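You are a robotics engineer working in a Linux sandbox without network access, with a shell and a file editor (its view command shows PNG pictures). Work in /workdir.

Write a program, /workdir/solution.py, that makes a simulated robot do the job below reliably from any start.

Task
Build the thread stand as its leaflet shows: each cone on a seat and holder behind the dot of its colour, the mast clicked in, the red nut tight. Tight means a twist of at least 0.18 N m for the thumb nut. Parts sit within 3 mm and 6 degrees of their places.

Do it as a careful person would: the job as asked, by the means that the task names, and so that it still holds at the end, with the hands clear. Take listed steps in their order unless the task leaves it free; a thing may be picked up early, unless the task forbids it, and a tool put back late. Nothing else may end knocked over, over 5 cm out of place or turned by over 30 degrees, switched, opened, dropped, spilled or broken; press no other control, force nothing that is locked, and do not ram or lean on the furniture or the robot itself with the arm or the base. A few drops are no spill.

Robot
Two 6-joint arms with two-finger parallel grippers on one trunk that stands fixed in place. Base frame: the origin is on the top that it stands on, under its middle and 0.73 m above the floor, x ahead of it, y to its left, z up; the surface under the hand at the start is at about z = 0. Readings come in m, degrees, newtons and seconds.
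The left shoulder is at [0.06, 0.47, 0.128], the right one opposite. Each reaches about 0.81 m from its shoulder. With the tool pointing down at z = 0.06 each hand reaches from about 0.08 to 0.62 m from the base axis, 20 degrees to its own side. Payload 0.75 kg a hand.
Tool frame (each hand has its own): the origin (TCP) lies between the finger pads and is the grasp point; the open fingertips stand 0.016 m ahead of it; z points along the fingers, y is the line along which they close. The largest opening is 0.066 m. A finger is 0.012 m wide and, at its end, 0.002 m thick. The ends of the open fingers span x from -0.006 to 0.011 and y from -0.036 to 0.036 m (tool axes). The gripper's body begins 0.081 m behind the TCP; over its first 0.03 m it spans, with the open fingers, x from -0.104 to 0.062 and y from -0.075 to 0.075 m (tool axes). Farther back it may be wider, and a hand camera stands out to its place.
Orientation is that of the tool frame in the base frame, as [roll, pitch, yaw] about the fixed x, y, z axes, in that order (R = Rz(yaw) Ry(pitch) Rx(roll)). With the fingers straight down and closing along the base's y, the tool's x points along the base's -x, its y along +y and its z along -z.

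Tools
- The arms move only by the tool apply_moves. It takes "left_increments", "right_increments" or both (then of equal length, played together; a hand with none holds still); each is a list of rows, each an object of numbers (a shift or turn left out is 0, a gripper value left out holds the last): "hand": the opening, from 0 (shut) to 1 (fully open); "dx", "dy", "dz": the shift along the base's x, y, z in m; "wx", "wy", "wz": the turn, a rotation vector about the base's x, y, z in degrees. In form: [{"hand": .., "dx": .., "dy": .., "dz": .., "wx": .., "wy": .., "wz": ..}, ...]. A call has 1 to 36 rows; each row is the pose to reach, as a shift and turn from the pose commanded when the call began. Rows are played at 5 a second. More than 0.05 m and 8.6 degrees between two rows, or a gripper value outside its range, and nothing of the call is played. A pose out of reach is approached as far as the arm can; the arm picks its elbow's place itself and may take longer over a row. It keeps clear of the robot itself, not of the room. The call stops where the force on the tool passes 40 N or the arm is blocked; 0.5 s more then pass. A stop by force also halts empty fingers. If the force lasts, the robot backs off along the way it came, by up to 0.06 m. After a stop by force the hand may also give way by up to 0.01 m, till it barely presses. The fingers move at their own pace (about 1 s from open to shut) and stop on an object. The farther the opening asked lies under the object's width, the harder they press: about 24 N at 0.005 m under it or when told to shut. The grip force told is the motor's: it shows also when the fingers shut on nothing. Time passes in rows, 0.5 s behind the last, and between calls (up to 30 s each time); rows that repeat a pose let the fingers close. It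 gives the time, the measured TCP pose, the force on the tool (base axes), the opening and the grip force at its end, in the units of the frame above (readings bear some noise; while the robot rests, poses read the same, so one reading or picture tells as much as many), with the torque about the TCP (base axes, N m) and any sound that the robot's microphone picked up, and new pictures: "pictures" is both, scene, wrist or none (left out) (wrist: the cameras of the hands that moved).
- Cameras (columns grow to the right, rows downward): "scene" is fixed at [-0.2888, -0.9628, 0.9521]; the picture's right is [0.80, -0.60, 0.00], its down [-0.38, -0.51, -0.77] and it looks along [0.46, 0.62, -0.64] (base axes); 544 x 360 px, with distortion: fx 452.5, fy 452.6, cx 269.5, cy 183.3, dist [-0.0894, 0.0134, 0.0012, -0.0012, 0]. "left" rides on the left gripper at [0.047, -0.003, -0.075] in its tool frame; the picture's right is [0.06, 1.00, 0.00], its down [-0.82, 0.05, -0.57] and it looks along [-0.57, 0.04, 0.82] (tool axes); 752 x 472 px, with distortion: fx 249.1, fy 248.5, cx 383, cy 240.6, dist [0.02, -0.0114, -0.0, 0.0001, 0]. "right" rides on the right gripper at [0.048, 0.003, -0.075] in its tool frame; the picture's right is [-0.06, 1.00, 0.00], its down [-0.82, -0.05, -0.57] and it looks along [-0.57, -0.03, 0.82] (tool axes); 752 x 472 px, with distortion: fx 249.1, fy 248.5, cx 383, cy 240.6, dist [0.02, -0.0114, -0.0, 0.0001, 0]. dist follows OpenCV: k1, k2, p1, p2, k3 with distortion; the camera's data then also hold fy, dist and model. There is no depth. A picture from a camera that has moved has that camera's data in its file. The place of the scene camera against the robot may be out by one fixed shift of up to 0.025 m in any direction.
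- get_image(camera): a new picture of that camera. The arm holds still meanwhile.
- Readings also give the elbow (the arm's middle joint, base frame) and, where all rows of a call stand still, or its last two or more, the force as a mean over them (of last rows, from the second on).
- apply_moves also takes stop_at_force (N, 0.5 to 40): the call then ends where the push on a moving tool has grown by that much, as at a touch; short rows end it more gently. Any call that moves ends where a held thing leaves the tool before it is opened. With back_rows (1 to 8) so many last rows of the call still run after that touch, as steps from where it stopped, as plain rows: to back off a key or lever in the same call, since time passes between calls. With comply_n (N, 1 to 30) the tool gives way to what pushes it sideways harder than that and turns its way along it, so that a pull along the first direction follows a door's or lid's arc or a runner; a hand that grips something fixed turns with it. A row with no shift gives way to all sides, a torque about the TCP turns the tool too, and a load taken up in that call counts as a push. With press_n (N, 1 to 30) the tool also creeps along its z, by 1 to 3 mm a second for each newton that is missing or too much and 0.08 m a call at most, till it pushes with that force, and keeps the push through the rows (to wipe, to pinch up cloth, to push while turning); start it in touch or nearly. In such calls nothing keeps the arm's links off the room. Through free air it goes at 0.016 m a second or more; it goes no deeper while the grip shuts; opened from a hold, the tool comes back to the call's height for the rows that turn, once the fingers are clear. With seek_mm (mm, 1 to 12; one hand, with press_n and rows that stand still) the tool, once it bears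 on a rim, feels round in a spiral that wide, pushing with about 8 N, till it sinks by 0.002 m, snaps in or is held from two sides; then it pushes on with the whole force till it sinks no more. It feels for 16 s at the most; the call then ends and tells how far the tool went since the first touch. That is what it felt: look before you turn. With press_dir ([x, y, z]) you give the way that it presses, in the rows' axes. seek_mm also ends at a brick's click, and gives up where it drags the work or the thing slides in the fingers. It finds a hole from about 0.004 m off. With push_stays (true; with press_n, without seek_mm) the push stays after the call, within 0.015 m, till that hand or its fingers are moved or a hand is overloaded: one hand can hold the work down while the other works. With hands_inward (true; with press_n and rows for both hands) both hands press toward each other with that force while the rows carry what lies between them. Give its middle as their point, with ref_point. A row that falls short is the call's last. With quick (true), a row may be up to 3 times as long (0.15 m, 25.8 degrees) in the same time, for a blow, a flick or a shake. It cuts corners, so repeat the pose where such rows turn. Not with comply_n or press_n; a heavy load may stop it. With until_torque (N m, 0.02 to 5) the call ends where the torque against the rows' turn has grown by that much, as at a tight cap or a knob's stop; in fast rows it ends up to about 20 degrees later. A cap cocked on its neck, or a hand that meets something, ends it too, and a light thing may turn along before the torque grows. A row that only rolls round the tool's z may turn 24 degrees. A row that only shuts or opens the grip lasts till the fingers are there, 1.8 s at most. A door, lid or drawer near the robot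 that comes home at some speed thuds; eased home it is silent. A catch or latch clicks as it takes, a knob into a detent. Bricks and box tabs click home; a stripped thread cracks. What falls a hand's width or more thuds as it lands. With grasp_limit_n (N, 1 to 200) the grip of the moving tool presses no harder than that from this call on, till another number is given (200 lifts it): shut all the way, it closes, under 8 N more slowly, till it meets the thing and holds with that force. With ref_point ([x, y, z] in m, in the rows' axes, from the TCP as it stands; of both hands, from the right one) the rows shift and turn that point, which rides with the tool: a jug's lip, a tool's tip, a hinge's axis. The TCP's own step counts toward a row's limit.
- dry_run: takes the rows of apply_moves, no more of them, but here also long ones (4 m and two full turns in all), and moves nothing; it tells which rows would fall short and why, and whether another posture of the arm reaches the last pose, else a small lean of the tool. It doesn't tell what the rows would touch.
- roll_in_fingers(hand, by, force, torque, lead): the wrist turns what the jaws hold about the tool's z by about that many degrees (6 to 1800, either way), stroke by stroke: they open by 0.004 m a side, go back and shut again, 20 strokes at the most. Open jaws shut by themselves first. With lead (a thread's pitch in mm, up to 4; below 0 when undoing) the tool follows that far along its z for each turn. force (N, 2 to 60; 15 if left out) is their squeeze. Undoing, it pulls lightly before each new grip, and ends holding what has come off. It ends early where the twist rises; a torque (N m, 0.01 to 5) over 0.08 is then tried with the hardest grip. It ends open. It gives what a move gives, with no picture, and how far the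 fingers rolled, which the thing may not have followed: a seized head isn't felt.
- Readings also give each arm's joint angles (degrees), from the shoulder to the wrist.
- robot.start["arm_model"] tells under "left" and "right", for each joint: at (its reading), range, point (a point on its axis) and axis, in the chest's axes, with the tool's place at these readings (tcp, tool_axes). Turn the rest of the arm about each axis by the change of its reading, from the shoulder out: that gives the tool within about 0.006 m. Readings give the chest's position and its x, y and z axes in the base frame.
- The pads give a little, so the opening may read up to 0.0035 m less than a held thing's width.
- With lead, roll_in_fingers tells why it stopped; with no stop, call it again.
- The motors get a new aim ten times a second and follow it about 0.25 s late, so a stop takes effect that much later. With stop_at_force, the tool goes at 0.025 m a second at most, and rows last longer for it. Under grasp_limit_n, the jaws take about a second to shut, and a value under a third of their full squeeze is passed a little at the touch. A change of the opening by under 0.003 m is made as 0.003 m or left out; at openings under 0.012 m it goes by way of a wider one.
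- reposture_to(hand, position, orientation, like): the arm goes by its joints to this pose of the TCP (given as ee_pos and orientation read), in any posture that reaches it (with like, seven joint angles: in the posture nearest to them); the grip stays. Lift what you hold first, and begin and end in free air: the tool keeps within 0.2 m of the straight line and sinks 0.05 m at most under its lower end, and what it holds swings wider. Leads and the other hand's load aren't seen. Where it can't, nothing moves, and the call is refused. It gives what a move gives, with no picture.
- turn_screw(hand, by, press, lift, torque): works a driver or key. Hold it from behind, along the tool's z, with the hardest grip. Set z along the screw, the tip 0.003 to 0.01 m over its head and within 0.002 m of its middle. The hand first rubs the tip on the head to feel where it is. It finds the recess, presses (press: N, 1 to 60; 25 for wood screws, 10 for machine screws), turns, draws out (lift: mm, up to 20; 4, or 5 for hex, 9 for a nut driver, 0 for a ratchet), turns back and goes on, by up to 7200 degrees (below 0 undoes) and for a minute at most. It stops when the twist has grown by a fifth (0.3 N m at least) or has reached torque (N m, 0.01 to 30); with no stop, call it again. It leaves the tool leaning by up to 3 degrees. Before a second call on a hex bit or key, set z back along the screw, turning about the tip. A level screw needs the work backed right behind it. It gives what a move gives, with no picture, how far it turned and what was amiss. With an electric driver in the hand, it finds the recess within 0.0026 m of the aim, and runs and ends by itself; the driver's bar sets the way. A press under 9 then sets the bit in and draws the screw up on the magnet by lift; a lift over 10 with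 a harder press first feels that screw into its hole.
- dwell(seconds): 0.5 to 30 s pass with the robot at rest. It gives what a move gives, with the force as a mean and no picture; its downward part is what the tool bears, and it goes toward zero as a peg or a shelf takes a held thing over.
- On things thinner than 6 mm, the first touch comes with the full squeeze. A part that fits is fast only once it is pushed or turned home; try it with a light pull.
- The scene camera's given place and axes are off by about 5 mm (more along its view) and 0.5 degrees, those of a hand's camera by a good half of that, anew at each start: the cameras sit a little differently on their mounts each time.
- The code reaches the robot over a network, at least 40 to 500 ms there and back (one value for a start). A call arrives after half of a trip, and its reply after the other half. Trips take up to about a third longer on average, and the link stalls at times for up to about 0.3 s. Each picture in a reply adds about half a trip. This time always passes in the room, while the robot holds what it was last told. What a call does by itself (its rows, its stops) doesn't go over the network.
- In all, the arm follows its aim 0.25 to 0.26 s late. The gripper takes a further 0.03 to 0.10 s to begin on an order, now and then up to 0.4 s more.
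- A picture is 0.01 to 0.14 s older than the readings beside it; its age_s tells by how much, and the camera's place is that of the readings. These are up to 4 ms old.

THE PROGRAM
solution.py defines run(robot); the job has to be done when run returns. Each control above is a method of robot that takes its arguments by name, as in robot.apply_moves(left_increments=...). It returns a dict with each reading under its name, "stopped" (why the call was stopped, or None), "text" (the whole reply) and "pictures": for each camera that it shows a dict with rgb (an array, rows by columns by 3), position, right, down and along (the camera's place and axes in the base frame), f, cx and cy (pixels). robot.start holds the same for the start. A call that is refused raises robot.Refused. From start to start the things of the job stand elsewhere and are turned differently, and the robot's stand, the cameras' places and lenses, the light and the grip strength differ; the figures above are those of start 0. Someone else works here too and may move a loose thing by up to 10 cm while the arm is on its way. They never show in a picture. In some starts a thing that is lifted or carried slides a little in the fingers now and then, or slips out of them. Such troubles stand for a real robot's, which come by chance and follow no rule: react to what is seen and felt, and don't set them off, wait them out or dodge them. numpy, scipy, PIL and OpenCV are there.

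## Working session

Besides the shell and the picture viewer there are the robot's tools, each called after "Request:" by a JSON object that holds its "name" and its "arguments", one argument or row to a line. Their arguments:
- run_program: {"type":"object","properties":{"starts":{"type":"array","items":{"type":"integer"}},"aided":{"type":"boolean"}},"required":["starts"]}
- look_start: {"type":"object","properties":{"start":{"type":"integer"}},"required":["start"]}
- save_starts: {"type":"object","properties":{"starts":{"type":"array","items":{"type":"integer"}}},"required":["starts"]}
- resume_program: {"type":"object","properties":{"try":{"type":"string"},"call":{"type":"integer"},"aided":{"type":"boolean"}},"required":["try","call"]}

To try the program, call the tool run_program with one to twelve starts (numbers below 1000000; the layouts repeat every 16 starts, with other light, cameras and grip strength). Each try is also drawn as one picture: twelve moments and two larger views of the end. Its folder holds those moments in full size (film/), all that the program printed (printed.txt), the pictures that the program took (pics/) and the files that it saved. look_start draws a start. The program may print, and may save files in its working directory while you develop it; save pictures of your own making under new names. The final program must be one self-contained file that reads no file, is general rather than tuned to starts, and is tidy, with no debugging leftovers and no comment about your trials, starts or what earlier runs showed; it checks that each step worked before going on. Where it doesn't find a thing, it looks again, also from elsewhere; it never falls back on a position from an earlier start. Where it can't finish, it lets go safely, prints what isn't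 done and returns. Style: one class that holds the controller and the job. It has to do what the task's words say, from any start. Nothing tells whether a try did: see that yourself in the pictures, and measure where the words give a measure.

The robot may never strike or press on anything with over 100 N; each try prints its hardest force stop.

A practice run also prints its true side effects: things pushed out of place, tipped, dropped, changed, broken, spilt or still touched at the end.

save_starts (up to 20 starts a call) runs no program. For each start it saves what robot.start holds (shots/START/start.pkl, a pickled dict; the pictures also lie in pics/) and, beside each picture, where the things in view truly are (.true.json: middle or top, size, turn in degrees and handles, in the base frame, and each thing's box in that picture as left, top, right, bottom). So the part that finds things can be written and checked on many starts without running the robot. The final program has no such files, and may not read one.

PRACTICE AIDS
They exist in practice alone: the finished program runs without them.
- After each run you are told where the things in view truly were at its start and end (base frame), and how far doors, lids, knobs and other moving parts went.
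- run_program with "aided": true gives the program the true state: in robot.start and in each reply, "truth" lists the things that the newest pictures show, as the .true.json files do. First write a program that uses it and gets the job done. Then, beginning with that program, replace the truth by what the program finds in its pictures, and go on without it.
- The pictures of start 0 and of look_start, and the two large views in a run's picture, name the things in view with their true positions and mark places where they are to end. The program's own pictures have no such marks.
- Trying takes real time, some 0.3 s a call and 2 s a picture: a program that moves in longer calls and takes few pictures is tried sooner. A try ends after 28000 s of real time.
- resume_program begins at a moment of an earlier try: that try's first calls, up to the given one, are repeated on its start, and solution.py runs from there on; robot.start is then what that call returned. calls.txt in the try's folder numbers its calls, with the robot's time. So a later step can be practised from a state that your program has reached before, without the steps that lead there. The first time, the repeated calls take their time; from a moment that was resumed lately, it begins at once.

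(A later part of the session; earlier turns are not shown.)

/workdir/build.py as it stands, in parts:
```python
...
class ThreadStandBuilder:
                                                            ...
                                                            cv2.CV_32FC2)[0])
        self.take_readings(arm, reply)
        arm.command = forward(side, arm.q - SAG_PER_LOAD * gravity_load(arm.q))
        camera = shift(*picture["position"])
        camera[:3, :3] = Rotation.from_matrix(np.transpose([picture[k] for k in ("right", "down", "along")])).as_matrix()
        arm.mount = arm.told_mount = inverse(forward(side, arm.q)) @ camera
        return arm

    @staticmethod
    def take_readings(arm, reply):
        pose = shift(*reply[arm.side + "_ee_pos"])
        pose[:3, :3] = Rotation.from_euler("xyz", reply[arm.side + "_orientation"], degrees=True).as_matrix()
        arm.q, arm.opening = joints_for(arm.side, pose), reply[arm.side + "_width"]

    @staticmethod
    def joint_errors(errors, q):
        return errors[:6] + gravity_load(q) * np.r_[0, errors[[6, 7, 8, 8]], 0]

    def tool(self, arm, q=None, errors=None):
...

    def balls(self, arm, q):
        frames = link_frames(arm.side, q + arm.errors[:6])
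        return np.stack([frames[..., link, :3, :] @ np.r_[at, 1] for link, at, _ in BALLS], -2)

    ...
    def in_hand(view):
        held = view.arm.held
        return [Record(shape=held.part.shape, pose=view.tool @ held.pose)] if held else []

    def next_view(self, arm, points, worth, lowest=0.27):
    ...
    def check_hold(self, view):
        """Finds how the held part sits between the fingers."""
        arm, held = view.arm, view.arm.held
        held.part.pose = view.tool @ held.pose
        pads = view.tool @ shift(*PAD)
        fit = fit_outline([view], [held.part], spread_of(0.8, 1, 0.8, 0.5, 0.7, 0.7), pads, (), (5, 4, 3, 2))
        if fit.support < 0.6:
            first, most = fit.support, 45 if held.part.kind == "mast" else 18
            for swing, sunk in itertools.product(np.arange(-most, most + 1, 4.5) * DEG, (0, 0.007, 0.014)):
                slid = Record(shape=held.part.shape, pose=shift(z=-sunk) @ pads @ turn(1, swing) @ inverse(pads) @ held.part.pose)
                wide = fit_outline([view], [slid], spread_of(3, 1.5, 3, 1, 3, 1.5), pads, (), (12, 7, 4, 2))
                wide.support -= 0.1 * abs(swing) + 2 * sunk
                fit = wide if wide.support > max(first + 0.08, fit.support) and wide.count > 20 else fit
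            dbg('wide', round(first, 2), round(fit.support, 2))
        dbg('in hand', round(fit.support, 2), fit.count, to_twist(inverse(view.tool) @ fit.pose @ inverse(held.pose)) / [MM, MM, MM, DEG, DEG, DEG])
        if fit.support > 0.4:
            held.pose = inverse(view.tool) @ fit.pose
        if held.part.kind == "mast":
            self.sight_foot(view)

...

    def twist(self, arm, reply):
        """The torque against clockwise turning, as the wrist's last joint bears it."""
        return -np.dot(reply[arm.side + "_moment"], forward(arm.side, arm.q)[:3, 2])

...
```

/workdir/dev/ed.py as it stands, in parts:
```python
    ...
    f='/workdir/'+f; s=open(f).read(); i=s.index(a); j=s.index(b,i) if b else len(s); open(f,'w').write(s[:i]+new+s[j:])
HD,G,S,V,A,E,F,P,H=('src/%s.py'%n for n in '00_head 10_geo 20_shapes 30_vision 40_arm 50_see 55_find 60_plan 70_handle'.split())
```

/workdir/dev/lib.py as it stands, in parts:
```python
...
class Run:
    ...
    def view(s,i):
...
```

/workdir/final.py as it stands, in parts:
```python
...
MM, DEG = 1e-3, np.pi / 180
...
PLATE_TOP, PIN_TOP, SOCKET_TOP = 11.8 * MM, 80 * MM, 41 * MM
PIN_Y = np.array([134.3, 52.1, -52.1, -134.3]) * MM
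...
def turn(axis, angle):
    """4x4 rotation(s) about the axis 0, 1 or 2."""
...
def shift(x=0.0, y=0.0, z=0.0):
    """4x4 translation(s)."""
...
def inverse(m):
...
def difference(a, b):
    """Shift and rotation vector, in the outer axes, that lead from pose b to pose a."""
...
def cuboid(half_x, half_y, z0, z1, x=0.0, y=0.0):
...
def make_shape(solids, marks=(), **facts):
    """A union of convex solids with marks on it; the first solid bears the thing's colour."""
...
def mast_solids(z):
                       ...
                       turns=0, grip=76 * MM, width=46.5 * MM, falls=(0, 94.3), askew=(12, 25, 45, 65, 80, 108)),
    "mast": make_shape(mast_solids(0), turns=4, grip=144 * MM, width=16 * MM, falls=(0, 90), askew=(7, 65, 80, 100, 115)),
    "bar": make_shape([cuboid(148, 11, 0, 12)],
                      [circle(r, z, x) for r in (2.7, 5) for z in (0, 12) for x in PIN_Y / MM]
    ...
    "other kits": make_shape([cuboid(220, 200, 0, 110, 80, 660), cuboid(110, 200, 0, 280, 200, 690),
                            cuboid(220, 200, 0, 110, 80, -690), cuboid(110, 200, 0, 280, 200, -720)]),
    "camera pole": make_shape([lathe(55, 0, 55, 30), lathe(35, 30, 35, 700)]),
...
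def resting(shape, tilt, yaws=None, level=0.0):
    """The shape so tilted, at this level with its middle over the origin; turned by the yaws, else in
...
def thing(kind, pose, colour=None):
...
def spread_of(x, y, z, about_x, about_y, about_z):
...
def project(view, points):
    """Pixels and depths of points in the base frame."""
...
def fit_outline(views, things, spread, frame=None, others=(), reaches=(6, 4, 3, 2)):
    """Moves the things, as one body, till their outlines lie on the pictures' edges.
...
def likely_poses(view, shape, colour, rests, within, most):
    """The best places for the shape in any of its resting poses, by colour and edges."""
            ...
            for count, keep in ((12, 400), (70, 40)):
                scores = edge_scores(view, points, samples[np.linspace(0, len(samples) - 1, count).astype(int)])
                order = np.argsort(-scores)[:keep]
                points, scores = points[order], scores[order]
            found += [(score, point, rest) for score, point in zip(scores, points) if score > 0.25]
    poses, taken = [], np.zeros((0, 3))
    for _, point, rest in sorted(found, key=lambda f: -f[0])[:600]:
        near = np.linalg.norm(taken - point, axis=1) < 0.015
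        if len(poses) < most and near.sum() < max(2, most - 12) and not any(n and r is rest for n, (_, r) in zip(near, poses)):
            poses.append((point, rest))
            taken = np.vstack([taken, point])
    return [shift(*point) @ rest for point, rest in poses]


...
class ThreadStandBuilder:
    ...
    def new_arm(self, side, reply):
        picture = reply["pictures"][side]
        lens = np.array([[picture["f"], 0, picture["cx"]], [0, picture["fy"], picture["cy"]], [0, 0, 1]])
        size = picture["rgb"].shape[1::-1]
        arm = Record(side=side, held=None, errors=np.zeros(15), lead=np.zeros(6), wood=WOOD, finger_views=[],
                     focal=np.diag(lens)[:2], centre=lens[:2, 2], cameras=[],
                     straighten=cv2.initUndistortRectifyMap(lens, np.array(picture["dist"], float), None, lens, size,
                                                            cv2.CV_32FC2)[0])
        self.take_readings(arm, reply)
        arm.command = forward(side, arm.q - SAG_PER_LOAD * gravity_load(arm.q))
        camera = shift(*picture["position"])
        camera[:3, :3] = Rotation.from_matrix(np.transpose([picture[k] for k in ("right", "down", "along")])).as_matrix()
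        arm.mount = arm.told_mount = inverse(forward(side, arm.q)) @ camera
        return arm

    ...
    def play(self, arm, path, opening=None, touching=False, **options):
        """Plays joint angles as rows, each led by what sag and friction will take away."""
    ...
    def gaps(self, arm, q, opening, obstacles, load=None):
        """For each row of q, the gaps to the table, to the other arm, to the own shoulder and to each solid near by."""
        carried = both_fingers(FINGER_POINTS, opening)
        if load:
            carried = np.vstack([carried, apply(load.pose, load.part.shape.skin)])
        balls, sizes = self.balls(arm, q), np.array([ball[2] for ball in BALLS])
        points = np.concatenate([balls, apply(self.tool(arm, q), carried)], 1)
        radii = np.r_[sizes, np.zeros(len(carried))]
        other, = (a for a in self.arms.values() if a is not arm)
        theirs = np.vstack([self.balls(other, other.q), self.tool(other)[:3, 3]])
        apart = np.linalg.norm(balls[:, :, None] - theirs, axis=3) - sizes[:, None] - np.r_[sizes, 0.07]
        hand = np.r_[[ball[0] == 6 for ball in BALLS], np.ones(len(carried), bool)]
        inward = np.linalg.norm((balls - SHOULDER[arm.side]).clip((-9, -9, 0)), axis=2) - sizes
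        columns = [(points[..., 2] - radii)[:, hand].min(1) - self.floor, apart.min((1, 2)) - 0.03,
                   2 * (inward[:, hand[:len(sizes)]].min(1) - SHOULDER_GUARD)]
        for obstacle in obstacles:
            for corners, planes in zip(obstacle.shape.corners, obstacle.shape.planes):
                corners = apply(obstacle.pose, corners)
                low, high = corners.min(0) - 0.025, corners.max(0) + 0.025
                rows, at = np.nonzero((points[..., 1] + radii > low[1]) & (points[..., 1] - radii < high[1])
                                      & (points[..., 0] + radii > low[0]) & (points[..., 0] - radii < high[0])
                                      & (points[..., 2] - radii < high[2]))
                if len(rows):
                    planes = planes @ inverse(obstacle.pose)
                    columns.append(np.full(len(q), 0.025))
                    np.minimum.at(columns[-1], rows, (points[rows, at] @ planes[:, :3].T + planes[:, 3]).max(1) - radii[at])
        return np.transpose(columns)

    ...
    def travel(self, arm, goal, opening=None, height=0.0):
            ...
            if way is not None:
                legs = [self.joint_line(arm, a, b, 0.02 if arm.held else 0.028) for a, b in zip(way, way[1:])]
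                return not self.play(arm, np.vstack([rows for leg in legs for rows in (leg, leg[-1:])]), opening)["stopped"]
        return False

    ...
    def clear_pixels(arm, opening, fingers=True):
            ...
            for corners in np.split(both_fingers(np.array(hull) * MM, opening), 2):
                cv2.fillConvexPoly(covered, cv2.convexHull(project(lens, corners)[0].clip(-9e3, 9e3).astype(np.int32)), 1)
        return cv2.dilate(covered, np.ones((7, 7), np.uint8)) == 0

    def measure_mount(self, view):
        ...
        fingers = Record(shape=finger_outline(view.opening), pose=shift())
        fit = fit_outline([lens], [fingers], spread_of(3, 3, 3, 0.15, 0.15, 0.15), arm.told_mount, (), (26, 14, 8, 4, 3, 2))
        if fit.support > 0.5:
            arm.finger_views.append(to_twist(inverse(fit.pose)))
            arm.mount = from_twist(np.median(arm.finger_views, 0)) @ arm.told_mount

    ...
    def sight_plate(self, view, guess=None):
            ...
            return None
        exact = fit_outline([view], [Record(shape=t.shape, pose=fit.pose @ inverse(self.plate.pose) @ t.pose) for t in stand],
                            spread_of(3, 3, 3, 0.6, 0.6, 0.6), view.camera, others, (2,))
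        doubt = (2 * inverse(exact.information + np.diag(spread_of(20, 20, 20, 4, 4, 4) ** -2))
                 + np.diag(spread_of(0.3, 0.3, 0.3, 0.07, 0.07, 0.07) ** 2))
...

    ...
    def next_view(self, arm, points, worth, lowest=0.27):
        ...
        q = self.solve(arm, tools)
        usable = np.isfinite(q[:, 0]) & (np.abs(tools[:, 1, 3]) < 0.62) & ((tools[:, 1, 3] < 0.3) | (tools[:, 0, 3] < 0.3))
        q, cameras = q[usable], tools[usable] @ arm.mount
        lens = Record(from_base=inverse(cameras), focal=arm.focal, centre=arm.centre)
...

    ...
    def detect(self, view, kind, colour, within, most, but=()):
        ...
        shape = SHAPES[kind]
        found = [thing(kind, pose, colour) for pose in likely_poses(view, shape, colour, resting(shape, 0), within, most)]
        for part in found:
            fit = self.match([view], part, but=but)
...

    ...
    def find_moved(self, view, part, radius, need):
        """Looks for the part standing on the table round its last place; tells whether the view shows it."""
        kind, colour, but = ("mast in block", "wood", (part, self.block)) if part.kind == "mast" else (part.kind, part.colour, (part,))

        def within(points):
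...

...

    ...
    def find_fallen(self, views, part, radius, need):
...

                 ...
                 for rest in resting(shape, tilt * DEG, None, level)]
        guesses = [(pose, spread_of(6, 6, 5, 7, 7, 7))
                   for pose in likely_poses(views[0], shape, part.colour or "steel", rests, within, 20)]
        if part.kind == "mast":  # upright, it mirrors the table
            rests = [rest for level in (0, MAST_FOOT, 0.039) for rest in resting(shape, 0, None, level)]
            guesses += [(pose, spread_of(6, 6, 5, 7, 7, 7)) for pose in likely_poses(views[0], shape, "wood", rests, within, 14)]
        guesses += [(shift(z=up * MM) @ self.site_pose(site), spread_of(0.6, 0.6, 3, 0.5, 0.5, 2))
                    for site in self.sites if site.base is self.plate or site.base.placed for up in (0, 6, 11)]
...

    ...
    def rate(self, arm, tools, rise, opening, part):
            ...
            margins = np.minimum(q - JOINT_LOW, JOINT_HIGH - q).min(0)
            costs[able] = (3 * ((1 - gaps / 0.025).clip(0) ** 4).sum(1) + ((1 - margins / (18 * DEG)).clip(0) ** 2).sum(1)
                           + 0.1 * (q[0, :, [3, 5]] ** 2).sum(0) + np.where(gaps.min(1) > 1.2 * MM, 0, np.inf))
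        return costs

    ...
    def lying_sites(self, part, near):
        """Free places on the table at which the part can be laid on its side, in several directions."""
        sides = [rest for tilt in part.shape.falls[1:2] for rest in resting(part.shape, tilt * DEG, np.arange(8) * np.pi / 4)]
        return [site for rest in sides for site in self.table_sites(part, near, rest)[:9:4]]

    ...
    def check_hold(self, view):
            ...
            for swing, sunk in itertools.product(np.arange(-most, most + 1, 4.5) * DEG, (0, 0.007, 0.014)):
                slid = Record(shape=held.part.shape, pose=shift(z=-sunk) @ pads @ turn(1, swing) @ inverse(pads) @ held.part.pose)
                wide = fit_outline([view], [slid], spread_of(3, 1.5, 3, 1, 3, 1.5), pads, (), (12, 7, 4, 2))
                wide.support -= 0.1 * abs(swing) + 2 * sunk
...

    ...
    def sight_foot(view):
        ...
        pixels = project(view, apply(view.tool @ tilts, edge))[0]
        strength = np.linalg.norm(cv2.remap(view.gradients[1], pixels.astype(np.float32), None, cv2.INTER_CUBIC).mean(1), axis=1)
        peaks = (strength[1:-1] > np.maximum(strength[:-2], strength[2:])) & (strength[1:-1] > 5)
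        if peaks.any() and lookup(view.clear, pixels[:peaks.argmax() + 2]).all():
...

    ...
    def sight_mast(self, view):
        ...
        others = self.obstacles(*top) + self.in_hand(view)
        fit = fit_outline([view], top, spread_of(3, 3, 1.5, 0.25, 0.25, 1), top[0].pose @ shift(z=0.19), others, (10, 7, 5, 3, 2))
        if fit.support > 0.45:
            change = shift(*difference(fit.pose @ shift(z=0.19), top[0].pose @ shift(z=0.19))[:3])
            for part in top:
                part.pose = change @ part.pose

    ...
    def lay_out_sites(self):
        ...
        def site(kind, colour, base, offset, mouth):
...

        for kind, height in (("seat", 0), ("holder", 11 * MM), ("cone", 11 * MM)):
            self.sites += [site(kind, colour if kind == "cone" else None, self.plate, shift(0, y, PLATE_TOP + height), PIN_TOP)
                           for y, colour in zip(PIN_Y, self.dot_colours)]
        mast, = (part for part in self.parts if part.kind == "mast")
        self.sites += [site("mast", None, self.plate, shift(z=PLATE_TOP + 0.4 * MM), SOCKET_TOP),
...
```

```bash
cd /workdir && cp -r src dev/src_before_tidy && cat > /tmp/tidy.py <<'EOF'
import re
def sub(path, old, new):
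    s = open(path).read()
    assert s.count(old) == 1, (path, old, s.count(old))
    open(path, 'w').write(s.replace(old, new))
S,V,A,E,F,P,H = ['src/%s.py' % n for n in ('20_shapes','30_vision','40_arm','50_see','55_find','60_plan','70_handle')]
sub(S, '''    "mast": make_shape(mast_solids(0), turns=4, grip=144 * MM, width=16 * MM, falls=(0, 90), askew=(7, 65, 80, 100, 115)),''',
'''    "mast": make_shape(mast_solids(0),
                       turns=4, grip=144 * MM, width=16 * MM, falls=(0, 90), askew=(7, 65, 80, 100, 115)),''')
sub(S, '''                            cuboid(220, 200, 0, 110, 80, -690)''', '''                              cuboid(220, 200, 0, 110, 80, -690)''')
sub(V, '''        if len(poses) < most and near.sum() < max(2, most - 12) and not any(n and r is rest for n, (_, r) in zip(near, poses)):
''', '''        repeated = any(close and earlier is rest for close, (_, earlier) in zip(near, poses))
        if len(poses) < most and near.sum() < max(2, most - 12) and not repeated:
''')
sub(A, '''        camera = shift(*picture["position"])
        camera[:3, :3] = Rotation.from_matrix(np.transpose([picture[k] for k in ("right", "down", "along")])).as_matrix()
''', '''        camera, axes = shift(*picture["position"]), np.transpose([picture[k] for k in ("right", "down", "along")])
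        camera[:3, :3] = Rotation.from_matrix(axes).as_matrix()
''')
sub(A, '''                    columns.append(np.full(len(q), 0.025))
                    np.minimum.at(columns[-1], rows, (points[rows, at] @ planes[:, :3].T + planes[:, 3]).max(1) - radii[at])
''', '''                    distances = (points[rows, at] @ planes[:, :3].T + planes[:, 3]).max(1) - radii[at]
                    columns.append(np.full(len(q), 0.025))
                    np.minimum.at(columns[-1], rows, distances)
''')
sub(A, '''                return not self.play(arm, np.vstack([rows for leg in legs for rows in (leg, leg[-1:])]), opening)["stopped"]
''', '''                path = np.vstack([rows for leg in legs for rows in (leg, leg[-1:])])
                return not self.play(arm, path, opening)["stopped"]
''')
sub(E, '''                cv2.fillConvexPoly(covered, cv2.convexHull(project(lens, corners)[0].clip(-9e3, 9e3).astype(np.int32)), 1)
''', '''                pixels = project(lens, corners)[0].clip(-9e3, 9e3).astype(np.int32)
                cv2.fillConvexPoly(covered, cv2.convexHull(pixels), 1)
''')
sub(E, '''        fit = fit_outline([lens], [fingers], spread_of(3, 3, 3, 0.15, 0.15, 0.15), arm.told_mount, (), (26, 14, 8, 4, 3, 2))
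''', '''        fit = fit_outline([lens], [fingers], spread_of(3, 3, 3, 0.15, 0.15, 0.15), arm.told_mount, (),
                          (26, 14, 8, 4, 3, 2))
''')
sub(E, '''        exact = fit_outline([view], [Record(shape=t.shape, pose=fit.pose @ inverse(self.plate.pose) @ t.pose) for t in stand],
                            spread_of(3, 3, 3, 0.6, 0.6, 0.6), view.camera, others, (2,))
''', '''        fitted = [Record(shape=t.shape, pose=fit.pose @ inverse(self.plate.pose) @ t.pose) for t in stand]
        exact = fit_outline([view], fitted, spread_of(3, 3, 3, 0.6, 0.6, 0.6), view.camera, others, (2,))
''')
sub(E, '''        usable = np.isfinite(q[:, 0]) & (np.abs(tools[:, 1, 3]) < 0.62) & ((tools[:, 1, 3] < 0.3) | (tools[:, 0, 3] < 0.3))
''', '''        ahead, aside = tools[:, :2, 3].T
        usable = np.isfinite(q[:, 0]) & (np.abs(aside) < 0.62) & ((aside < 0.3) | (ahead < 0.3))
''')
sub(F, '''        found = [thing(kind, pose, colour) for pose in likely_poses(view, shape, colour, resting(shape, 0), within, most)]
''', '''        poses = likely_poses(view, shape, colour, resting(shape, 0), within, most)
        found = [thing(kind, pose, colour) for pose in poses]
''')
sub(F, '''        kind, colour, but = ("mast in block", "wood", (part, self.block)) if part.kind == "mast" else (part.kind, part.colour, (part,))
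''', '''        kind, colour, but = part.kind, part.colour, (part,)
        if kind == "mast":
            kind, colour, but = "mast in block", "wood", (part, self.block)
''')
sub(F, '''        guesses = [(pose, spread_of(6, 6, 5, 7, 7, 7))
                   for pose in likely_poses(views[0], shape, part.colour or "steel", rests, within, 20)]
''', '''        poses = likely_poses(views[0], shape, part.colour or "steel", rests, within, 20)
''')
sub(F, '''            guesses += [(pose, spread_of(6, 6, 5, 7, 7, 7)) for pose in likely_poses(views[0], shape, "wood", rests, within, 14)]
''', '''            poses += likely_poses(views[0], shape, "wood", rests, within, 14)
        guesses = [(pose, spread_of(6, 6, 5, 7, 7, 7)) for pose in poses]
''')
sub(P, '''            costs[able] = (3 * ((1 - gaps / 0.025).clip(0) ** 4).sum(1) + ((1 - margins / (18 * DEG)).clip(0) ** 2).sum(1)
                           + 0.1 * (q[0, :, [3, 5]] ** 2).sum(0) + np.where(gaps.min(1) > 1.2 * MM, 0, np.inf))
''', '''            crowded = 3 * ((1 - gaps / 0.025).clip(0) ** 4).sum(1) + np.where(gaps.min(1) > 1.2 * MM, 0, np.inf)
            strained = ((1 - margins / (18 * DEG)).clip(0) ** 2).sum(1) + 0.1 * (q[0, :, [3, 5]] ** 2).sum(0)
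            costs[able] = crowded + strained
''')
sub(P, '''        sides = [rest for tilt in part.shape.falls[1:2] for rest in resting(part.shape, tilt * DEG, np.arange(8) * np.pi / 4)]
''', '''        yaws = np.arange(8) * np.pi / 4
        sides = [rest for tilt in part.shape.falls[1:2] for rest in resting(part.shape, tilt * DEG, yaws)]
''')
sub(H, '''                slid = Record(shape=held.part.shape, pose=shift(z=-sunk) @ pads @ turn(1, swing) @ inverse(pads) @ held.part.pose)
''', '''                slip = shift(z=-sunk) @ pads @ turn(1, swing) @ inverse(pads)
                slid = Record(shape=held.part.shape, pose=slip @ held.part.pose)
''')
sub(H, '''        strength = np.linalg.norm(cv2.remap(view.gradients[1], pixels.astype(np.float32), None, cv2.INTER_CUBIC).mean(1), axis=1)
''', '''        slopes = cv2.remap(view.gradients[1], pixels.astype(np.float32), None, cv2.INTER_CUBIC)
        strength = np.linalg.norm(slopes.mean(1), axis=1)
''')
sub(H, '''        fit = fit_outline([view], top, spread_of(3, 3, 1.5, 0.25, 0.25, 1), top[0].pose @ shift(z=0.19), others, (10, 7, 5, 3, 2))
''', '''        stud = top[0].pose @ shift(z=0.19)
        fit = fit_outline([view], top, spread_of(3, 3, 1.5, 0.25, 0.25, 1), stud, others, (10, 7, 5, 3, 2))
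''')
sub(H, '''            change = shift(*difference(fit.pose @ shift(z=0.19), top[0].pose @ shift(z=0.19))[:3])
''', '''            change = shift(*difference(fit.pose @ shift(z=0.19), stud)[:3])
''')
sub(H, '''            self.sites += [site(kind, colour if kind == "cone" else None, self.plate, shift(0, y, PLATE_TOP + height), PIN_TOP)
                           for y, colour in zip(PIN_Y, self.dot_colours)]
''', '''            colours = self.dot_colours if kind == "cone" else [None] * len(PIN_Y)
            self.sites += [site(kind, colour, self.plate, shift(0, y, PLATE_TOP + height), PIN_TOP)
                           for y, colour in zip(PIN_Y, colours)]
''')
EOF
python3 /tmp/tidy.py && ./mk.sh && awk 'length>120 {print FILENAME":"FNR": "$0}' final.py; wc -l final.py
python3 - <<'EOF'
import ast,re,collections
src=open('/workdir/final.py').read()
t=ast.parse(src)
names=collections.Counter()
for n in ast.walk(t):
    if isinstance(n,ast.Name) and isinstance(n.ctx,ast.Load): names[n.id]+=1
    if isinstance(n,ast.Attribute) and isinstance(n.ctx,ast.Load): names[n.attr]+=1
for n in ast.walk(t):
    if isinstance(n,(ast.FunctionDef,ast.ClassDef)) and names[n.name]==0: print('unused def',n.name)
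    if isinstance(n,ast.Name) and isinstance(n.ctx,ast.Store) and names[n.id]==0 and n.id!='_': print('unused',n.id,n.lineno)
    if isinstance(n,ast.Attribute) and isinstance(n.ctx,ast.Store) and names[n.attr]==0: print('unused attr',n.attr,n.lineno)
    if isinstance(n,ast.Call) and getattr(n.func,'id','')=='Record':
        for k in n.keywords:
            if k.arg and names[k.arg]==0: print('unused field',k.arg,n.lineno)
for f in ast.walk(t):
    if isinstance(f,ast.FunctionDef):
        loads={n.id for n in ast.walk(f) if isinstance(n,ast.Name) and isinstance(n.ctx,ast.Load)}
        for n in ast.walk(f):
            if isinstance(n,ast.Name) and isinstance(n.ctx,ast.Store) and n.id not in loads and n.id!='_': print('local unused',f.name,n.id)
        for a in f.args.args:
            if a.arg not in loads: print('arg unused',f.name,a.arg)
EOF
cat dev/tail.py
```

```text
1659 final.py
unused def __init__
arg unused balls self
local unused check_hold arm
arg unused twist self


# ======== dev only
import pickle, time, traceback, os
class _Log:
    def __init__(s, robot):
        s.r = robot; s.start = robot.start; s.Refused = robot.Refused; s.calls = [("start", {}, s.slim(robot.start))]
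    def slim(s, r):
        r = dict(r); r['pictures'] = {k: dict(p, rgb=cv2.imencode('.png', p['rgb'], [cv2.IMWRITE_PNG_COMPRESSION, 1])[1]) for k, p in (r.get('pictures') or {}).items() if k != 'scene'}; return r
    def __getattr__(s, name):
        def f(**kw):
            key = next((k for k in kw if k.endswith('_increments')), None)
            if _ARMED and key and len(kw[key]) > 3:
                rows = kw[key]; k = int(_RNG.integers(1, len(rows))); w = _ARMED.pop(); dbg('DROP at row', k, 'of', len(rows))
                rows = rows[:k + 2]; rows[k]['hand'] = min(1, (w + .012) / .066); rows += [dict(rows[-1], hand=rows[k]['hand'])] * 2
                getattr(s.r, name)(**{key: rows[:36]}); s.calls.append((name, {key: rows}, s.calls[-1][2]))
                kw = {key: [{'hand': 0.0}] * 2}; r = dict(getattr(s.r, name)(**kw), stopped='drop'); s.calls.append((name, kw, s.slim(r))); return r
            r = getattr(s.r, name)(**kw); s.calls.append((name, kw, s.slim(r)))
            if r.get('stopped'): dbg('STOP', name, r['stopped'])
            return r
        return f
_L = None; _ARMED = []; _DROPS = {}; _RNG = None
def dbg(*a):
    with np.printoptions(precision=2, suppress=True, linewidth=200), open('dbg.txt', 'a') as f:
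        print('[%d %.0fs]' % (len(_L.calls) - 1, _L.calls[-1][2].get('time_s', 0)), *a, file=f)
def run(robot):
    global _L, _RNG
    _RNG = np.random.default_rng(int(robot.start['left_ee_pos'][0] * 1e4) + int(time.time()) % 1000)
    _L = _Log(robot); t = time.time()
    try:
        b = ThreadStandBuilder.__new__(ThreadStandBuilder)
        if _RESUME:
            b.__dict__.update(pickle.load(open(_RESUME, 'rb'))); b.robot = _L; b.survey = lambda: None
            for x in b.obstacles(): x.kind = x.kind.replace('next kit', 'other kits'); x.shape = SHAPES[x.kind]; x.lost = getattr(x, 'lost', False); x.failures = []; b.clicked = False; b.current = None
            if not b.block: b.split_mast()
            done = [s.part for s in b.sites]; b.sites = []; b.lay_out_sites(); b.lay_out_sites = lambda: None
            for s, p in zip(b.sites, done): s.part = p
        else: b.__init__(_L)
        b.build()
    except Exception: print('EXC'); dbg(traceback.format_exc()[-600:])
    pickle.dump(_L.calls, open('log.pkl', 'wb')); pickle.dump(_LOOKS, open('looks.pkl', 'wb')); print('real %.0f cpu %.0f' % (time.time() - t, time.process_time()))
def _wrap(name, after):
    f = getattr(ThreadStandBuilder, name, None)
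    if f is None: return
    def g(self, *a, **k):
        t = time.process_time(); r = f(self, *a, **k); after(self, r, time.process_time() - t, *a, **k); return r
    setattr(ThreadStandBuilder, name, g)
_RESUME = None
_wrap('survey', lambda s, r, t: dbg('survey %.1fs' % t, s.plate.pose[:2, 3] * 1000, (inverse(s.plate.pose) @ s.leaflet.pose)[:2, 3] * 1000, *[np.r_[a.errors[:9] / DEG] for a in s.arms.values()]))
_wrap('route', lambda s, r, t, *a: dbg('route %.2fs' % t, a[3:], None if r is None else len(r)) if r is None or t > 2 else 0)
_inst = ThreadStandBuilder.install
def _install(s, site, early):
    pickle.dump({k: v for k, v in s.__dict__.items() if k != 'robot' and not callable(v)}, open('state_%d.pkl' % (len(_L.calls) - 1), 'wb')); return _inst(s, site, early)
ThreadStandBuilder.install = _install
_LOOKS = {}
def _rec(s, v, t, arm):
    _LOOKS[len(_L.calls) - 1] = dict(side=arm.side, mount=arm.mount, errors=arm.errors, lens=(arm.focal, arm.centre), held=arm.held and (arm.held.part.kind, arm.held.pose, arm.held.part.colour),
        things=[(t.kind, t.pose, t.colour, t.placed) for t in s.obstacles()])
_wrap('look', _rec)
_align = ThreadStandBuilder.align
def _al(s, arm, site):
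    p = arm.held.part
    if _DROPS.get(p.kind, 0) > 0 and not getattr(p, 'dropped', 0): _DROPS[p.kind] -= 1; p.dropped = 1; _ARMED.append(p.shape.width)
    return _align(s, arm, site)
ThreadStandBuilder.align = _al
```

```bash
cd /workdir && cat > /tmp/tidy2.py <<'EOF'
def sub(path, old, new):
    s = open(path).read()
    assert s.count(old) == 1, (path, old, s.count(old))
    open(path, 'w').write(s.replace(old, new))
A,H = ['src/%s.py' % n for n in ('40_arm','70_handle')]
sub(H, '''        arm, held = view.arm, view.arm.held
        held.part.pose = view.tool @ held.pose
''', '''        held = view.arm.held
        held.part.pose = view.tool @ held.pose
''')
sub(H, '''    def twist(self, arm, reply):
''', '''    @staticmethod
    def twist(arm, reply):
''')
sub(A, '''    def balls(self, arm, q):
''', '''    @staticmethod
    def balls(arm, q):
''')
EOF
python3 /tmp/tidy2.py && ./mk.sh
```

```text
(no output)
```

Request:
{"name": "run_program", "arguments": {
  "starts": [96,97,98,99,100,101]
}}

```text
start 96: the program ran to its end; ended at 887 s after 423 calls; force stops 0; side effects: none; picture: runs/025_start96/film.png
truly, at the start (base frame, m): cone seat middle [0.259, 0.037, 0.006], turned -109.0 degrees; cone holder middle [0.243, 0.148, 0.021], turned -91.0 degrees; overlock thread cone middle [0.319, -0.448, 0.054], turned -89.0 degrees; cone seat middle [0.32, 0.205, 0.006], turned -65.0 degrees; cone holder middle [0.091, 0.028, 0.021], turned -121.0 degrees; overlock thread cone middle [0.445, -0.495, 0.054], turned 131.0 degrees; cone seat middle [0.321, 0.12, 0.006], turned -88.0 degrees; cone holder middle [0.234, -0.128, 0.021], turned -77.0 degrees; overlock thread cone middle [0.298, -0.365, 0.054], turned -76.0 degrees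; cone seat middle [0.451, 0.229, 0.006], turned -130.0 degrees; cone holder middle [0.166, -0.04, 0.021], turned -100.0 degrees; overlock thread cone middle [0.414, -0.408, 0.054], turned -101.0 degrees; thread guide bar middle [0.428, -0.148, 0.006], turned 84.0 degrees; brass collar middle [0.151, -0.152, 0.005], turned 99.0 degrees; square mast middle [0.113, -0.301, 0.111], turned -122.0 degrees; thumb nut middle [0.255, -0.219, 0.008], turned -46.0 degrees
truly, at the end (base frame, m): cone seat middle [0.36, -0.264, 0.018], turned -109.0 degrees; cone holder middle [0.36, 0.003, 0.044], turned -90.0 degrees; overlock thread cone middle [0.36, 0.004, 0.077], turned -58.0 degrees; cone seat middle [0.36, -0.078, 0.018], turned -33.0 degrees; overlock thread cone middle [0.359, -0.077, 0.077], turned -119.0 degrees; cone seat middle [0.36, -0.182, 0.018], turned -28.0 degrees; cone holder middle [0.36, -0.264, 0.044], turned -105.0 degrees; overlock thread cone middle [0.361, -0.182, 0.077], turned -65.0 degrees; cone seat middle [0.36, 0.004, 0.018], turned -144.0 degrees; cone holder middle [0.36, -0.182, 0.044], turned -99.0 degrees; overlock thread cone middle [0.361, -0.264, 0.077], turned -86.0 degrees; thread guide bar middle [0.36, -0.13, 0.183], turned -90.0 degrees; brass collar middle [0.361, -0.13, 0.194], turned 24.0 degrees; square mast middle [0.36, -0.13, 0.113], turned -90.0 degrees; thumb nut middle [0.36, -0.13, 0.207], turned -98.0 degrees; press ram middle [0.355, 0.399, 0.054], turned -90.0 degrees
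Starting the step anew: the cone slipped out of the fingers.
Starting the step anew: the cone slipped out of the fingers.
The thread stand is built.
real 573 cpu 39

start 97: the program ran to its end; ended at 1002 s after 442 calls; force stops 0; side effects: none; picture: runs/025_start97/film.png
truly, at the start (base frame, m): cone seat middle [0.295, 0.189, 0.006], turned -89.0 degrees; cone holder middle [0.144, 0.136, 0.021], turned -91.0 degrees; overlock thread cone middle [0.27, -0.42, 0.054], turned -107.0 degrees; cone seat middle [0.346, 0.277, 0.006], turned -93.0 degrees; cone holder middle [0.145, 0.071, 0.021], turned -91.0 degrees; overlock thread cone middle [0.399, -0.398, 0.054], turned -89.0 degrees; cone seat middle [0.426, 0.155, 0.006], turned -90.0 degrees; cone holder middle [0.254, 0.064, 0.021], turned -87.0 degrees; overlock thread cone middle [0.262, -0.284, 0.054], turned -76.0 degrees; cone seat middle [0.563, 0.199, 0.006], turned -127.0 degrees; cone holder middle [0.226, -0.052, 0.021], turned -102.0 degrees; overlock thread cone middle [0.344, -0.311, 0.054], turned -100.0 degrees; thread guide bar middle [0.322, -0.06, 0.006], turned -90.0 degrees; brass collar middle [0.116, -0.019, 0.005], turned -26.0 degrees; square mast middle [0.135, -0.192, 0.111], turned -109.0 degrees; thumb nut middle [0.258, -0.208, 0.008], turned -50.0 degrees
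truly, at the end (base frame, m): cone seat middle [0.41, -0.132, 0.018], turned -134.0 degrees; cone holder middle [0.41, 0.054, 0.044], turned -59.0 degrees; overlock thread cone middle [0.41, 0.055, 0.077], turned -107.0 degrees; cone seat middle [0.41, 0.054, 0.018], turned -93.0 degrees; overlock thread cone middle [0.41, -0.028, 0.077], turned -44.0 degrees; cone seat middle [0.41, -0.214, 0.018], turned 153.0 degrees; overlock thread cone middle [0.41, -0.133, 0.077], turned -76.0 degrees; cone seat middle [0.411, -0.028, 0.018], turned -160.0 degrees; cone holder middle [0.409, -0.214, 0.044], turned -147.0 degrees; overlock thread cone middle [0.41, -0.214, 0.077], turned -100.0 degrees; thread guide bar middle [0.41, -0.08, 0.183], turned -90.0 degrees; brass collar middle [0.41, -0.079, 0.194], turned -42.0 degrees; square mast middle [0.41, -0.08, 0.113], turned -90.0 degrees; thumb nut middle [0.41, -0.08, 0.207], turned -45.0 degrees; press ram middle [0.405, 0.449, 0.054], turned -90.0 degrees; pivot pin middle [0.405, 0.399, 0.03], turned -90.0 degrees
The thread stand is built.
real 615 cpu 39

start 98: the program ran to its end; ended at 922 s after 411 calls; force stops 0; side effects: none; picture: runs/025_start98/film.png
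truly, at the start (base frame, m): cone seat middle [0.337, 0.098, 0.006], turned -85.0 degrees; cone holder middle [0.289, 0.21, 0.021], turned 75.0 degrees; overlock thread cone middle [0.316, -0.489, 0.054], turned -67.0 degrees; cone seat middle [0.361, 0.208, 0.006], turned -108.0 degrees; cone holder middle [0.14, 0.007, 0.021], turned -59.0 degrees; overlock thread cone middle [0.402, -0.483, 0.054], turned -88.0 degrees; cone seat middle [0.425, 0.092, 0.006], turned -95.0 degrees; cone holder middle [0.201, 0.024, 0.021], turned -94.0 degrees; overlock thread cone middle [0.306, -0.371, 0.054], turned -112.0 degrees; cone seat middle [0.578, 0.19, 0.006], turned -110.0 degrees; cone holder middle [0.217, -0.065, 0.021], turned -121.0 degrees; overlock thread cone middle [0.438, -0.394, 0.054], turned -100.0 degrees; thread guide bar middle [0.306, -0.103, 0.006], turned -90.0 degrees; brass collar middle [0.481, -0.069, 0.005], turned -151.0 degrees; square mast middle [0.149, -0.215, 0.111], turned -101.0 degrees; thumb nut middle [0.252, -0.149, 0.008], turned -84.0 degrees
truly, at the end (base frame, m): cone seat middle [0.41, -0.181, 0.018], turned -98.0 degrees; cone holder middle [0.41, 0.005, 0.044], turned 78.0 degrees; overlock thread cone middle [0.41, 0.006, 0.077], turned -27.0 degrees; cone seat middle [0.411, 0.004, 0.018], turned -122.0 degrees; overlock thread cone middle [0.411, -0.077, 0.077], turned -43.0 degrees; cone seat middle [0.41, -0.264, 0.018], turned -141.0 degrees; overlock thread cone middle [0.41, -0.182, 0.077], turned -97.0 degrees; cone seat middle [0.41, -0.078, 0.018], turned -156.0 degrees; cone holder middle [0.41, -0.264, 0.044], turned -151.0 degrees; overlock thread cone middle [0.409, -0.264, 0.077], turned -86.0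 degrees; thread guide bar middle [0.41, -0.13, 0.183], turned -90.0 degrees; brass collar middle [0.41, -0.13, 0.194], turned 132.0 degrees; square mast middle [0.41, -0.13, 0.113], turned -90.0 degrees; thumb nut middle [0.41, -0.13, 0.207], turned -121.0 degrees; press ram middle [0.405, 0.399, 0.054], turned -90.0 degrees; palm knob middle [0.26, 0.455, 0.013], turned -90.0 degrees
Starting the step anew: the collar is not where it was.
The thread stand is built.
real 594 cpu 40

start 99: the program ran to its end; ended at 52 s after 26 calls; force stops 0; side effects: none; picture: runs/025_start99/film.png
truly, at the start (base frame, m): cone seat middle [0.329, -0.142, 0.006], turned -97.0 degrees; cone holder middle [0.265, -0.068, 0.021], turned -107.0 degrees; overlock thread cone middle [0.276, -0.716, 0.054], turned -92.0 degrees; cone seat middle [0.345, -0.026, 0.006], turned -80.0 degrees; cone holder middle [0.202, -0.179, 0.021], turned -84.0 degrees; overlock thread cone middle [0.546, -0.609, 0.054], turned -123.0 degrees; cone seat middle [0.425, -0.146, 0.006], turned -117.0 degrees; cone holder middle [0.292, -0.359, 0.021], turned -92.0 degrees; overlock thread cone middle [0.282, -0.576, 0.054], turned -88.0 degrees; cone seat middle [0.442, -0.058, 0.006], turned -92.0 degrees; cone holder middle [0.232, -0.25, 0.021], turned -179.0 degrees; overlock thread cone middle [0.416, -0.666, 0.054], turned -119.0 degrees; thread guide bar middle [0.104, -0.218, 0.006], turned -72.0 degrees; brass collar middle [0.287, -0.46, 0.005], turned -136.0 degrees; square mast middle [0.188, -0.591, 0.111], turned -69.0 degrees; thumb nut middle [0.238, -0.409, 0.008], turned -87.0 degrees
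truly, at the end (base frame, m): cone seat middle [0.329, -0.142, 0.006], turned -97.0 degrees; cone holder middle [0.265, -0.068, 0.021], turned -107.0 degrees; overlock thread cone middle [0.276, -0.716, 0.054], turned -92.0 degrees; cone seat middle [0.345, -0.026, 0.006], turned -80.0 degrees; cone holder middle [0.202, -0.179, 0.021], turned -84.0 degrees; overlock thread cone middle [0.546, -0.609, 0.054], turned -123.0 degrees; cone seat middle [0.425, -0.146, 0.006], turned -117.0 degrees; cone holder middle [0.292, -0.359, 0.021], turned -92.0 degrees; overlock thread cone middle [0.282, -0.576, 0.054], turned -88.0 degrees; cone seat middle [0.442, -0.058, 0.006], turned -92.0 degrees; cone holder middle [0.232, -0.25, 0.021], turned -179.0 degrees; overlock thread cone middle [0.416, -0.666, 0.054], turned -119.0 degrees; thread guide bar middle [0.104, -0.218, 0.006], turned -72.0 degrees; brass collar middle [0.287, -0.46, 0.005], turned -136.0 degrees; square mast middle [0.188, -0.591, 0.111], turned -69.0 degrees; thumb nut middle [0.238, -0.409, 0.008], turned -87.0 degrees
Not finished: the base plate was not found. Not in place: all parts.
real 36 cpu 2

start 100: the program ran to its end; ended at 893 s after 432 calls; force stops 0; side effects: none; picture: runs/025_start100/film.png
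truly, at the start (base frame, m): cone seat middle [0.322, 0.152, 0.006], turned -74.0 degrees; cone holder middle [0.105, 0.052, 0.021], turned -62.0 degrees; overlock thread cone middle [0.353, -0.45, 0.054], turned -61.0 degrees; cone seat middle [0.33, 0.25, 0.006], turned -71.0 degrees; cone holder middle [0.165, 0.107, 0.021], turned -101.0 degrees; overlock thread cone middle [0.466, -0.463, 0.054], turned -66.0 degrees; cone seat middle [0.412, 0.155, 0.006], turned -89.0 degrees; cone holder middle [0.189, 0.048, 0.021], turned -99.0 degrees; overlock thread cone middle [0.25, -0.338, 0.054], turned -56.0 degrees; cone seat middle [0.58, 0.214, 0.006], turned -116.0 degrees; cone holder middle [0.287, -0.039, 0.021], turned -121.0 degrees; overlock thread cone middle [0.42, -0.351, 0.054], turned -109.0 degrees; thread guide bar middle [0.164, -0.103, 0.006], turned -3.0 degrees; brass collar middle [0.161, -0.034, 0.005], turned -34.0 degrees; square mast middle [0.16, -0.218, 0.111], turned -96.0 degrees; thumb nut middle [0.296, -0.22, 0.008], turned -96.0 degrees
truly, at the end (base frame, m): cone seat middle [0.41, -0.214, 0.018], turned -136.0 degrees; cone holder middle [0.41, -0.028, 0.044], turned -33.0 degrees; overlock thread cone middle [0.412, 0.053, 0.077], turned -30.0 degrees; cone seat middle [0.41, 0.055, 0.018], turned -86.0 degrees; cone holder middle [0.41, 0.054, 0.044], turned -87.0 degrees; overlock thread cone middle [0.411, -0.028, 0.077], turned -8.0 degrees; cone seat middle [0.41, -0.132, 0.018], turned -60.0 degrees; overlock thread cone middle [0.409, -0.133, 0.077], turned -60.0 degrees; cone seat middle [0.41, -0.028, 0.018], turned -176.0 degrees; cone holder middle [0.41, -0.214, 0.044], turned -151.0 degrees; overlock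 thread cone middle [0.409, -0.213, 0.077], turned -96.0 degrees; thread guide bar middle [0.41, -0.08, 0.183], turned 90.0 degrees; square mast middle [0.41, -0.08, 0.113], turned -90.0 degrees; thumb nut middle [0.41, -0.08, 0.207], turned -134.0 degrees; press ram middle [0.405, 0.449, 0.054], turned -90.0 degrees; pivot pin middle [0.405, 0.399, 0.03], turned -90.0 degrees
The thread stand is built.
real 588 cpu 37

start 101: the program ran to its end; ended at 891 s after 424 calls; force stops 0; side effects: none; picture: runs/025_start101/film.png
truly, at the start (base frame, m): cone seat middle [0.306, 0.05, 0.006], turned -105.0 degrees; cone holder middle [0.116, 0.01, 0.021], turned -76.0 degrees; overlock thread cone middle [0.292, -0.531, 0.054], turned -95.0 degrees; cone seat middle [0.386, 0.162, 0.006], turned -109.0 degrees; cone holder middle [0.219, 0.037, 0.021], turned -120.0 degrees; overlock thread cone middle [0.524, -0.508, 0.054], turned 167.0 degrees; cone seat middle [0.387, 0.063, 0.006], turned -97.0 degrees; cone holder middle [0.192, -0.055, 0.021], turned -116.0 degrees; overlock thread cone middle [0.294, -0.383, 0.054], turned -113.0 degrees; cone seat middle [0.49, 0.121, 0.006], turned -116.0 degrees; cone holder middle [0.23, -0.126, 0.021], turned -75.0 degrees; overlock thread cone middle [0.38, -0.457, 0.054], turned -88.0 degrees; thread guide bar middle [0.306, -0.149, 0.006], turned -92.0 degrees; brass collar middle [0.068, -0.109, 0.005], turned -135.0 degrees; square mast middle [0.154, -0.343, 0.111], turned -109.0 degrees; thumb nut middle [0.193, -0.254, 0.008], turned -77.0 degrees
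truly, at the end (base frame, m): cone seat middle [0.41, -0.314, 0.018], turned -90.0 degrees; overlock thread cone middle [0.41, -0.044, 0.077], turned -35.0 degrees; cone seat middle [0.41, -0.045, 0.018], turned -139.0 degrees; overlock thread cone middle [0.411, -0.127, 0.077], turned -148.0 degrees; cone seat middle [0.411, -0.232, 0.018], turned -16.0 degrees; overlock thread cone middle [0.411, -0.231, 0.077], turned -98.0 degrees; cone seat middle [0.41, -0.128, 0.018], turned 166.0 degrees; overlock thread cone middle [0.409, -0.315, 0.077], turned -74.0 degrees; thread guide bar middle [0.41, -0.18, 0.183], turned -90.0 degrees; square mast middle [0.41, -0.18, 0.113], turned 180.0 degrees; press lever middle [0.325, 0.36, 0.015], turned -90.0 degrees; pivot pin middle [0.405, 0.299, 0.03], turned -90.0 degrees; mast block middle [0.154, -0.344, 0.02], turned -109.0 degrees; tool stand middle [0.405, 0.325, 0.023], turned -90.0 degrees
Starting the step anew: the way to the seat's place is barred.
The thread stand is built.
real 560 cpu 38
```

```bash
cd /workdir && cat runs/025_start99/dbg.txt | head -20; cat runs/025_start99/calls.txt | cut -c1-160 | head -30; ls runs/025_start99 runs/025_start99/pics; cat dev/lib.py | head -120
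```

```text
[25 48s] UNFINISHED the base plate was not found
1 2.1 s apply_moves
2 4.3 s apply_moves
3 5.2 s apply_moves
4 7.6 s apply_moves
5 8.4 s apply_moves
6 12.7 s apply_moves
7 13.5 s apply_moves
8 16.8 s apply_moves
9 17.6 s apply_moves
10 20.2 s apply_moves
11 21.0 s apply_moves
12 23.9 s apply_moves
13 24.8 s apply_moves
14 29.4 s apply_moves
15 30.3 s apply_moves
16 33.1 s apply_moves
17 34.0 s apply_moves
18 36.8 s apply_moves
19 37.6 s apply_moves
20 40.4 s apply_moves
21 41.2 s apply_moves
22 44.0 s apply_moves
23 44.9 s apply_moves
24 47.7 s apply_moves
25 48.5 s apply_moves
26 52.1 s apply_moves
runs/025_start99:
calls.txt
dbg.txt
film
film.png
log.pkl
looks.pkl
pics
printed.txt
solution.py

runs/025_start99/pics:
000_left.json
000_left.png
000_right.json
000_right.png
000_scene.json
000_scene.png
003_right.json
003_right.png
006_right.json
006_right.png
009_right.json
009_right.png
011_right.json
011_right.png
014_right.json
014_right.png
016_right.json
016_right.png
019_right.json
019_right.png
021_right.json
021_right.png
024_right.json
024_right.png
026_right.json
026_right.png
029_right.json
029_right.png
031_right.json
031_right.png
"""offline helpers: load the build, logs"""
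import sys,pickle,glob,time,os
sys.path[:0]=['/workdir','/workdir/dev']
import build as B
from build import *
from mont import mont
np.set_printoptions(precision=2,suppress=True,linewidth=190)
B.dbg=lambda *a:None
def fat(r): return dict(r,pictures={k:dict(p,rgb=cv2.imdecode(p['rgb'],1)) for k,p in r['pictures'].items()})
def load(run): return pickle.load(open(glob.glob(f'/workdir/runs/{run}*/log.pkl')[0],'rb'))
class One:
    "a robot that answers with a given reply"
    def __init__(s,start): s.start=start; s.reply=start
    def apply_moves(s,**k): return s.reply
def draw(view,things,others=(),k=1,col=(0,0,255)):
    im=cv2.resize(view.image.clip(0,255).astype(np.uint8),None,fx=k,fy=k,interpolation=cv2.INTER_CUBIC)
    for t in things:
        _,px,n,_=visible_outline(view,t.shape,t.pose,[o for o in [*things,*others] if o is not t])
        if len(px)==0: continue
        off,s=nearest_edges(view,px,n,2)
        for a,o,g in zip(px,off,s): cv2.circle(im,tuple(((a+.5)*k-.5).round().astype(int)),1 if k>1 else 0,col if abs(o)<.9 and g>3 else (255,0,255),-1)
    return im
class Replay:
    "answers with the logged replies, in order"
    Refused=type('Refused',(Exception,),{})
    def __init__(s,calls): s.calls=calls; s.start=fat(calls[0][2]); s.i=0
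    def __getattr__(s,name):
        def f(**kw):
            s.i+=1
            if s.i>=len(s.calls): raise StopIteration
            return fat(s.calls[s.i][2])
        return f
KIND={'cone seat':'seat','cone holder':'holder','overlock thread cone':'cone','square mast':'mast','thread guide bar':'bar','brass collar':'collar','thumb nut':'nut'}
def truth_of(calls):
    T={}
    for n,k,r in calls:
        for t in r.get('truth') or []:
            if t['name'] in KIND and not any(u['name']==t['name'] and np.linalg.norm(np.subtract(u['centre'],t['centre']))<.01 for u in T.values()): T[len(T)]=t
    return list(T.values())
def views_of(calls,upto=999):
    "all pictures of a log as views, calibrated on the plate"
    rb=One(fat(calls[0][2])); b=ThreadStandBuilder(rb); V=[]
    for i,(n,k,r) in enumerate(calls[1:upto],1):
        for h in r['pictures']:
            rb.reply=fat(r); V.append(b.look(b.arms[h])); V[-1].i=i
    for v in V:
        d=find_dots(b.place_view(v))
        if d:
            if b.plate is None: b.plate=thing('plate',d[0])
            if b.sight_plate(v,d[0]) is not None: b.calibrate()
    return b,[b.place_view(v) for v in V]
def crop(view,things,others=(),k=4,size=(94,118),at=None):
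    im=draw(view,things,others,k); c=project(view,apply(things[0].pose,things[0].shape.middle if at is None else np.array(at)))[0]
    r,cc=int(np.clip(c[1]-size[1]/2,0,472-size[1])),int(np.clip(c[0]-size[0]/2,0,752-size[0]))
    return im[r*k:(r+size[1])*k,cc*k:(cc+size[0])*k]
def tune(build,params,obs,steps=(1,.4),spread=(9,9,.6,.3,.3,9)):
    "coordinate descent on shape parameters; obs: (view,pose)"
    def score(p):
        sh=build(p); tot=0
        for k,(v,pose) in enumerate(obs):
            f=fit_outline([v],[Record(shape=sh,pose=pose)],spread_of(*spread),None,(),(3,2))
            _,px,n,_=visible_outline(v,sh,f.pose,())
            if len(px)<10: continue
            off,s=nearest_edges(v,px,n,2); tot+=np.mean((s/10).clip(0,1)*np.exp(-.5*(off/.6)**2))
        return tot/len(obs)
    best=score(params)
    for st in steps:
        for k in params:
            for sg in (1,-1):
                while True:
                    p=dict(params); p[k]=round(p[k]+sg*st,2); sc=score(p)
                    if sc<=best: break
                    best,params=sc,p
        print(round(best,3),params)
    return params
class Run:
    "a logged run: view(i) gives the view of call i with the world as the program then had it"
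    def __init__(s,run):
        s.dir=glob.glob(f'/workdir/runs/{run}*')[0]; s.calls=load(run); s.looks=pickle.load(open(s.dir+'/looks.pkl','rb'))
        st=s.calls[0][2]
        if len(st['pictures'])<2: st=dict(st,pictures={**load('011_start3')[0][2]['pictures'],**st['pictures']})
        s.rb=One(fat(st)); s.b=ThreadStandBuilder(s.rb)
    def view(s,i):
        L=s.looks[i]; b=s.b; arm=b.arms[L['side']]; arm.mount,arm.errors=L['mount'],L['errors']; arm.finger_views=[0]*9
        s.rb.reply=fat(s.calls[i][2]); T=[]
        if 'lens' in L: arm.focal,arm.centre=L['lens'][:2]; K=np.array([[arm.focal[0],0,arm.centre[0]],[0,arm.focal[1],arm.centre[1]],[0,0,1]]); arm.straighten=cv2.initUndistortRectifyMap(K,np.array(s.rb.reply['pictures'][L['side']]['dist'],float),None,K,(752,472),cv2.CV_32FC2)[0]
        for k,p,c,pl in L['things']: T.append(thing(k.replace('next kit','other kits'),p,c)); T[-1].placed=pl
        one=lambda k:next((t for t in T if t.kind==k),None)
        b.plate,b.leaflet,b.block=one('plate'),one('leaflet'),one('block'); b.parts=[t for t in T if t.colour or t.kind=='mast']; b.fixtures=[t for t in T if not t.colour and t.kind not in('plate','leaflet','block','mast')]
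        for a in b.arms.values(): a.held=None
        v=b.look(arm); v.i=i
        if L['held']: arm.held=Record(part=thing(L['held'][0],v.tool@L['held'][1],L['held'][2]),pose=L['held'][1])
        v.held=arm.held; v.things=T
        return v
def nearest(v,kind):
    return min((t for t in v.things if t.kind==kind),key=lambda t:np.linalg.norm((t.pose-v.tool)[:2,3]))
def zoom(view,things,others=(),k=2,size=(250,236),at=None):
    im=draw(view,things,others,k); c=project(view,apply(things[0].pose,things[0].shape.middle if at is None else np.array(at)))[0]
    r,cc=int(np.clip(c[1]-size[1]/2,0,472-size[1])),int(np.clip(c[0]-size[0]/2,0,752-size[0]))
    return im[r*k:(r+size[1])*k,cc*k:(cc+size[0])*k]
class _U(pickle.Unpickler):
    def find_class(s,m,n):
        return getattr(B,n) if m in('<run_path>','solution','__main__') else super().find_class(m,n)
def state(path):
    b=ThreadStandBuilder.__new__(ThreadStandBuilder); b.__dict__.update(_U(open('/workdir/runs/'+path,'rb')).load())
    for x in b.obstacles(): x.shape=SHAPES[x.kind]; x.failures=[]
    b.clicked=False; b.current=None
    for k,x in enumerate(b.sites): x.rank=k
    return b
```

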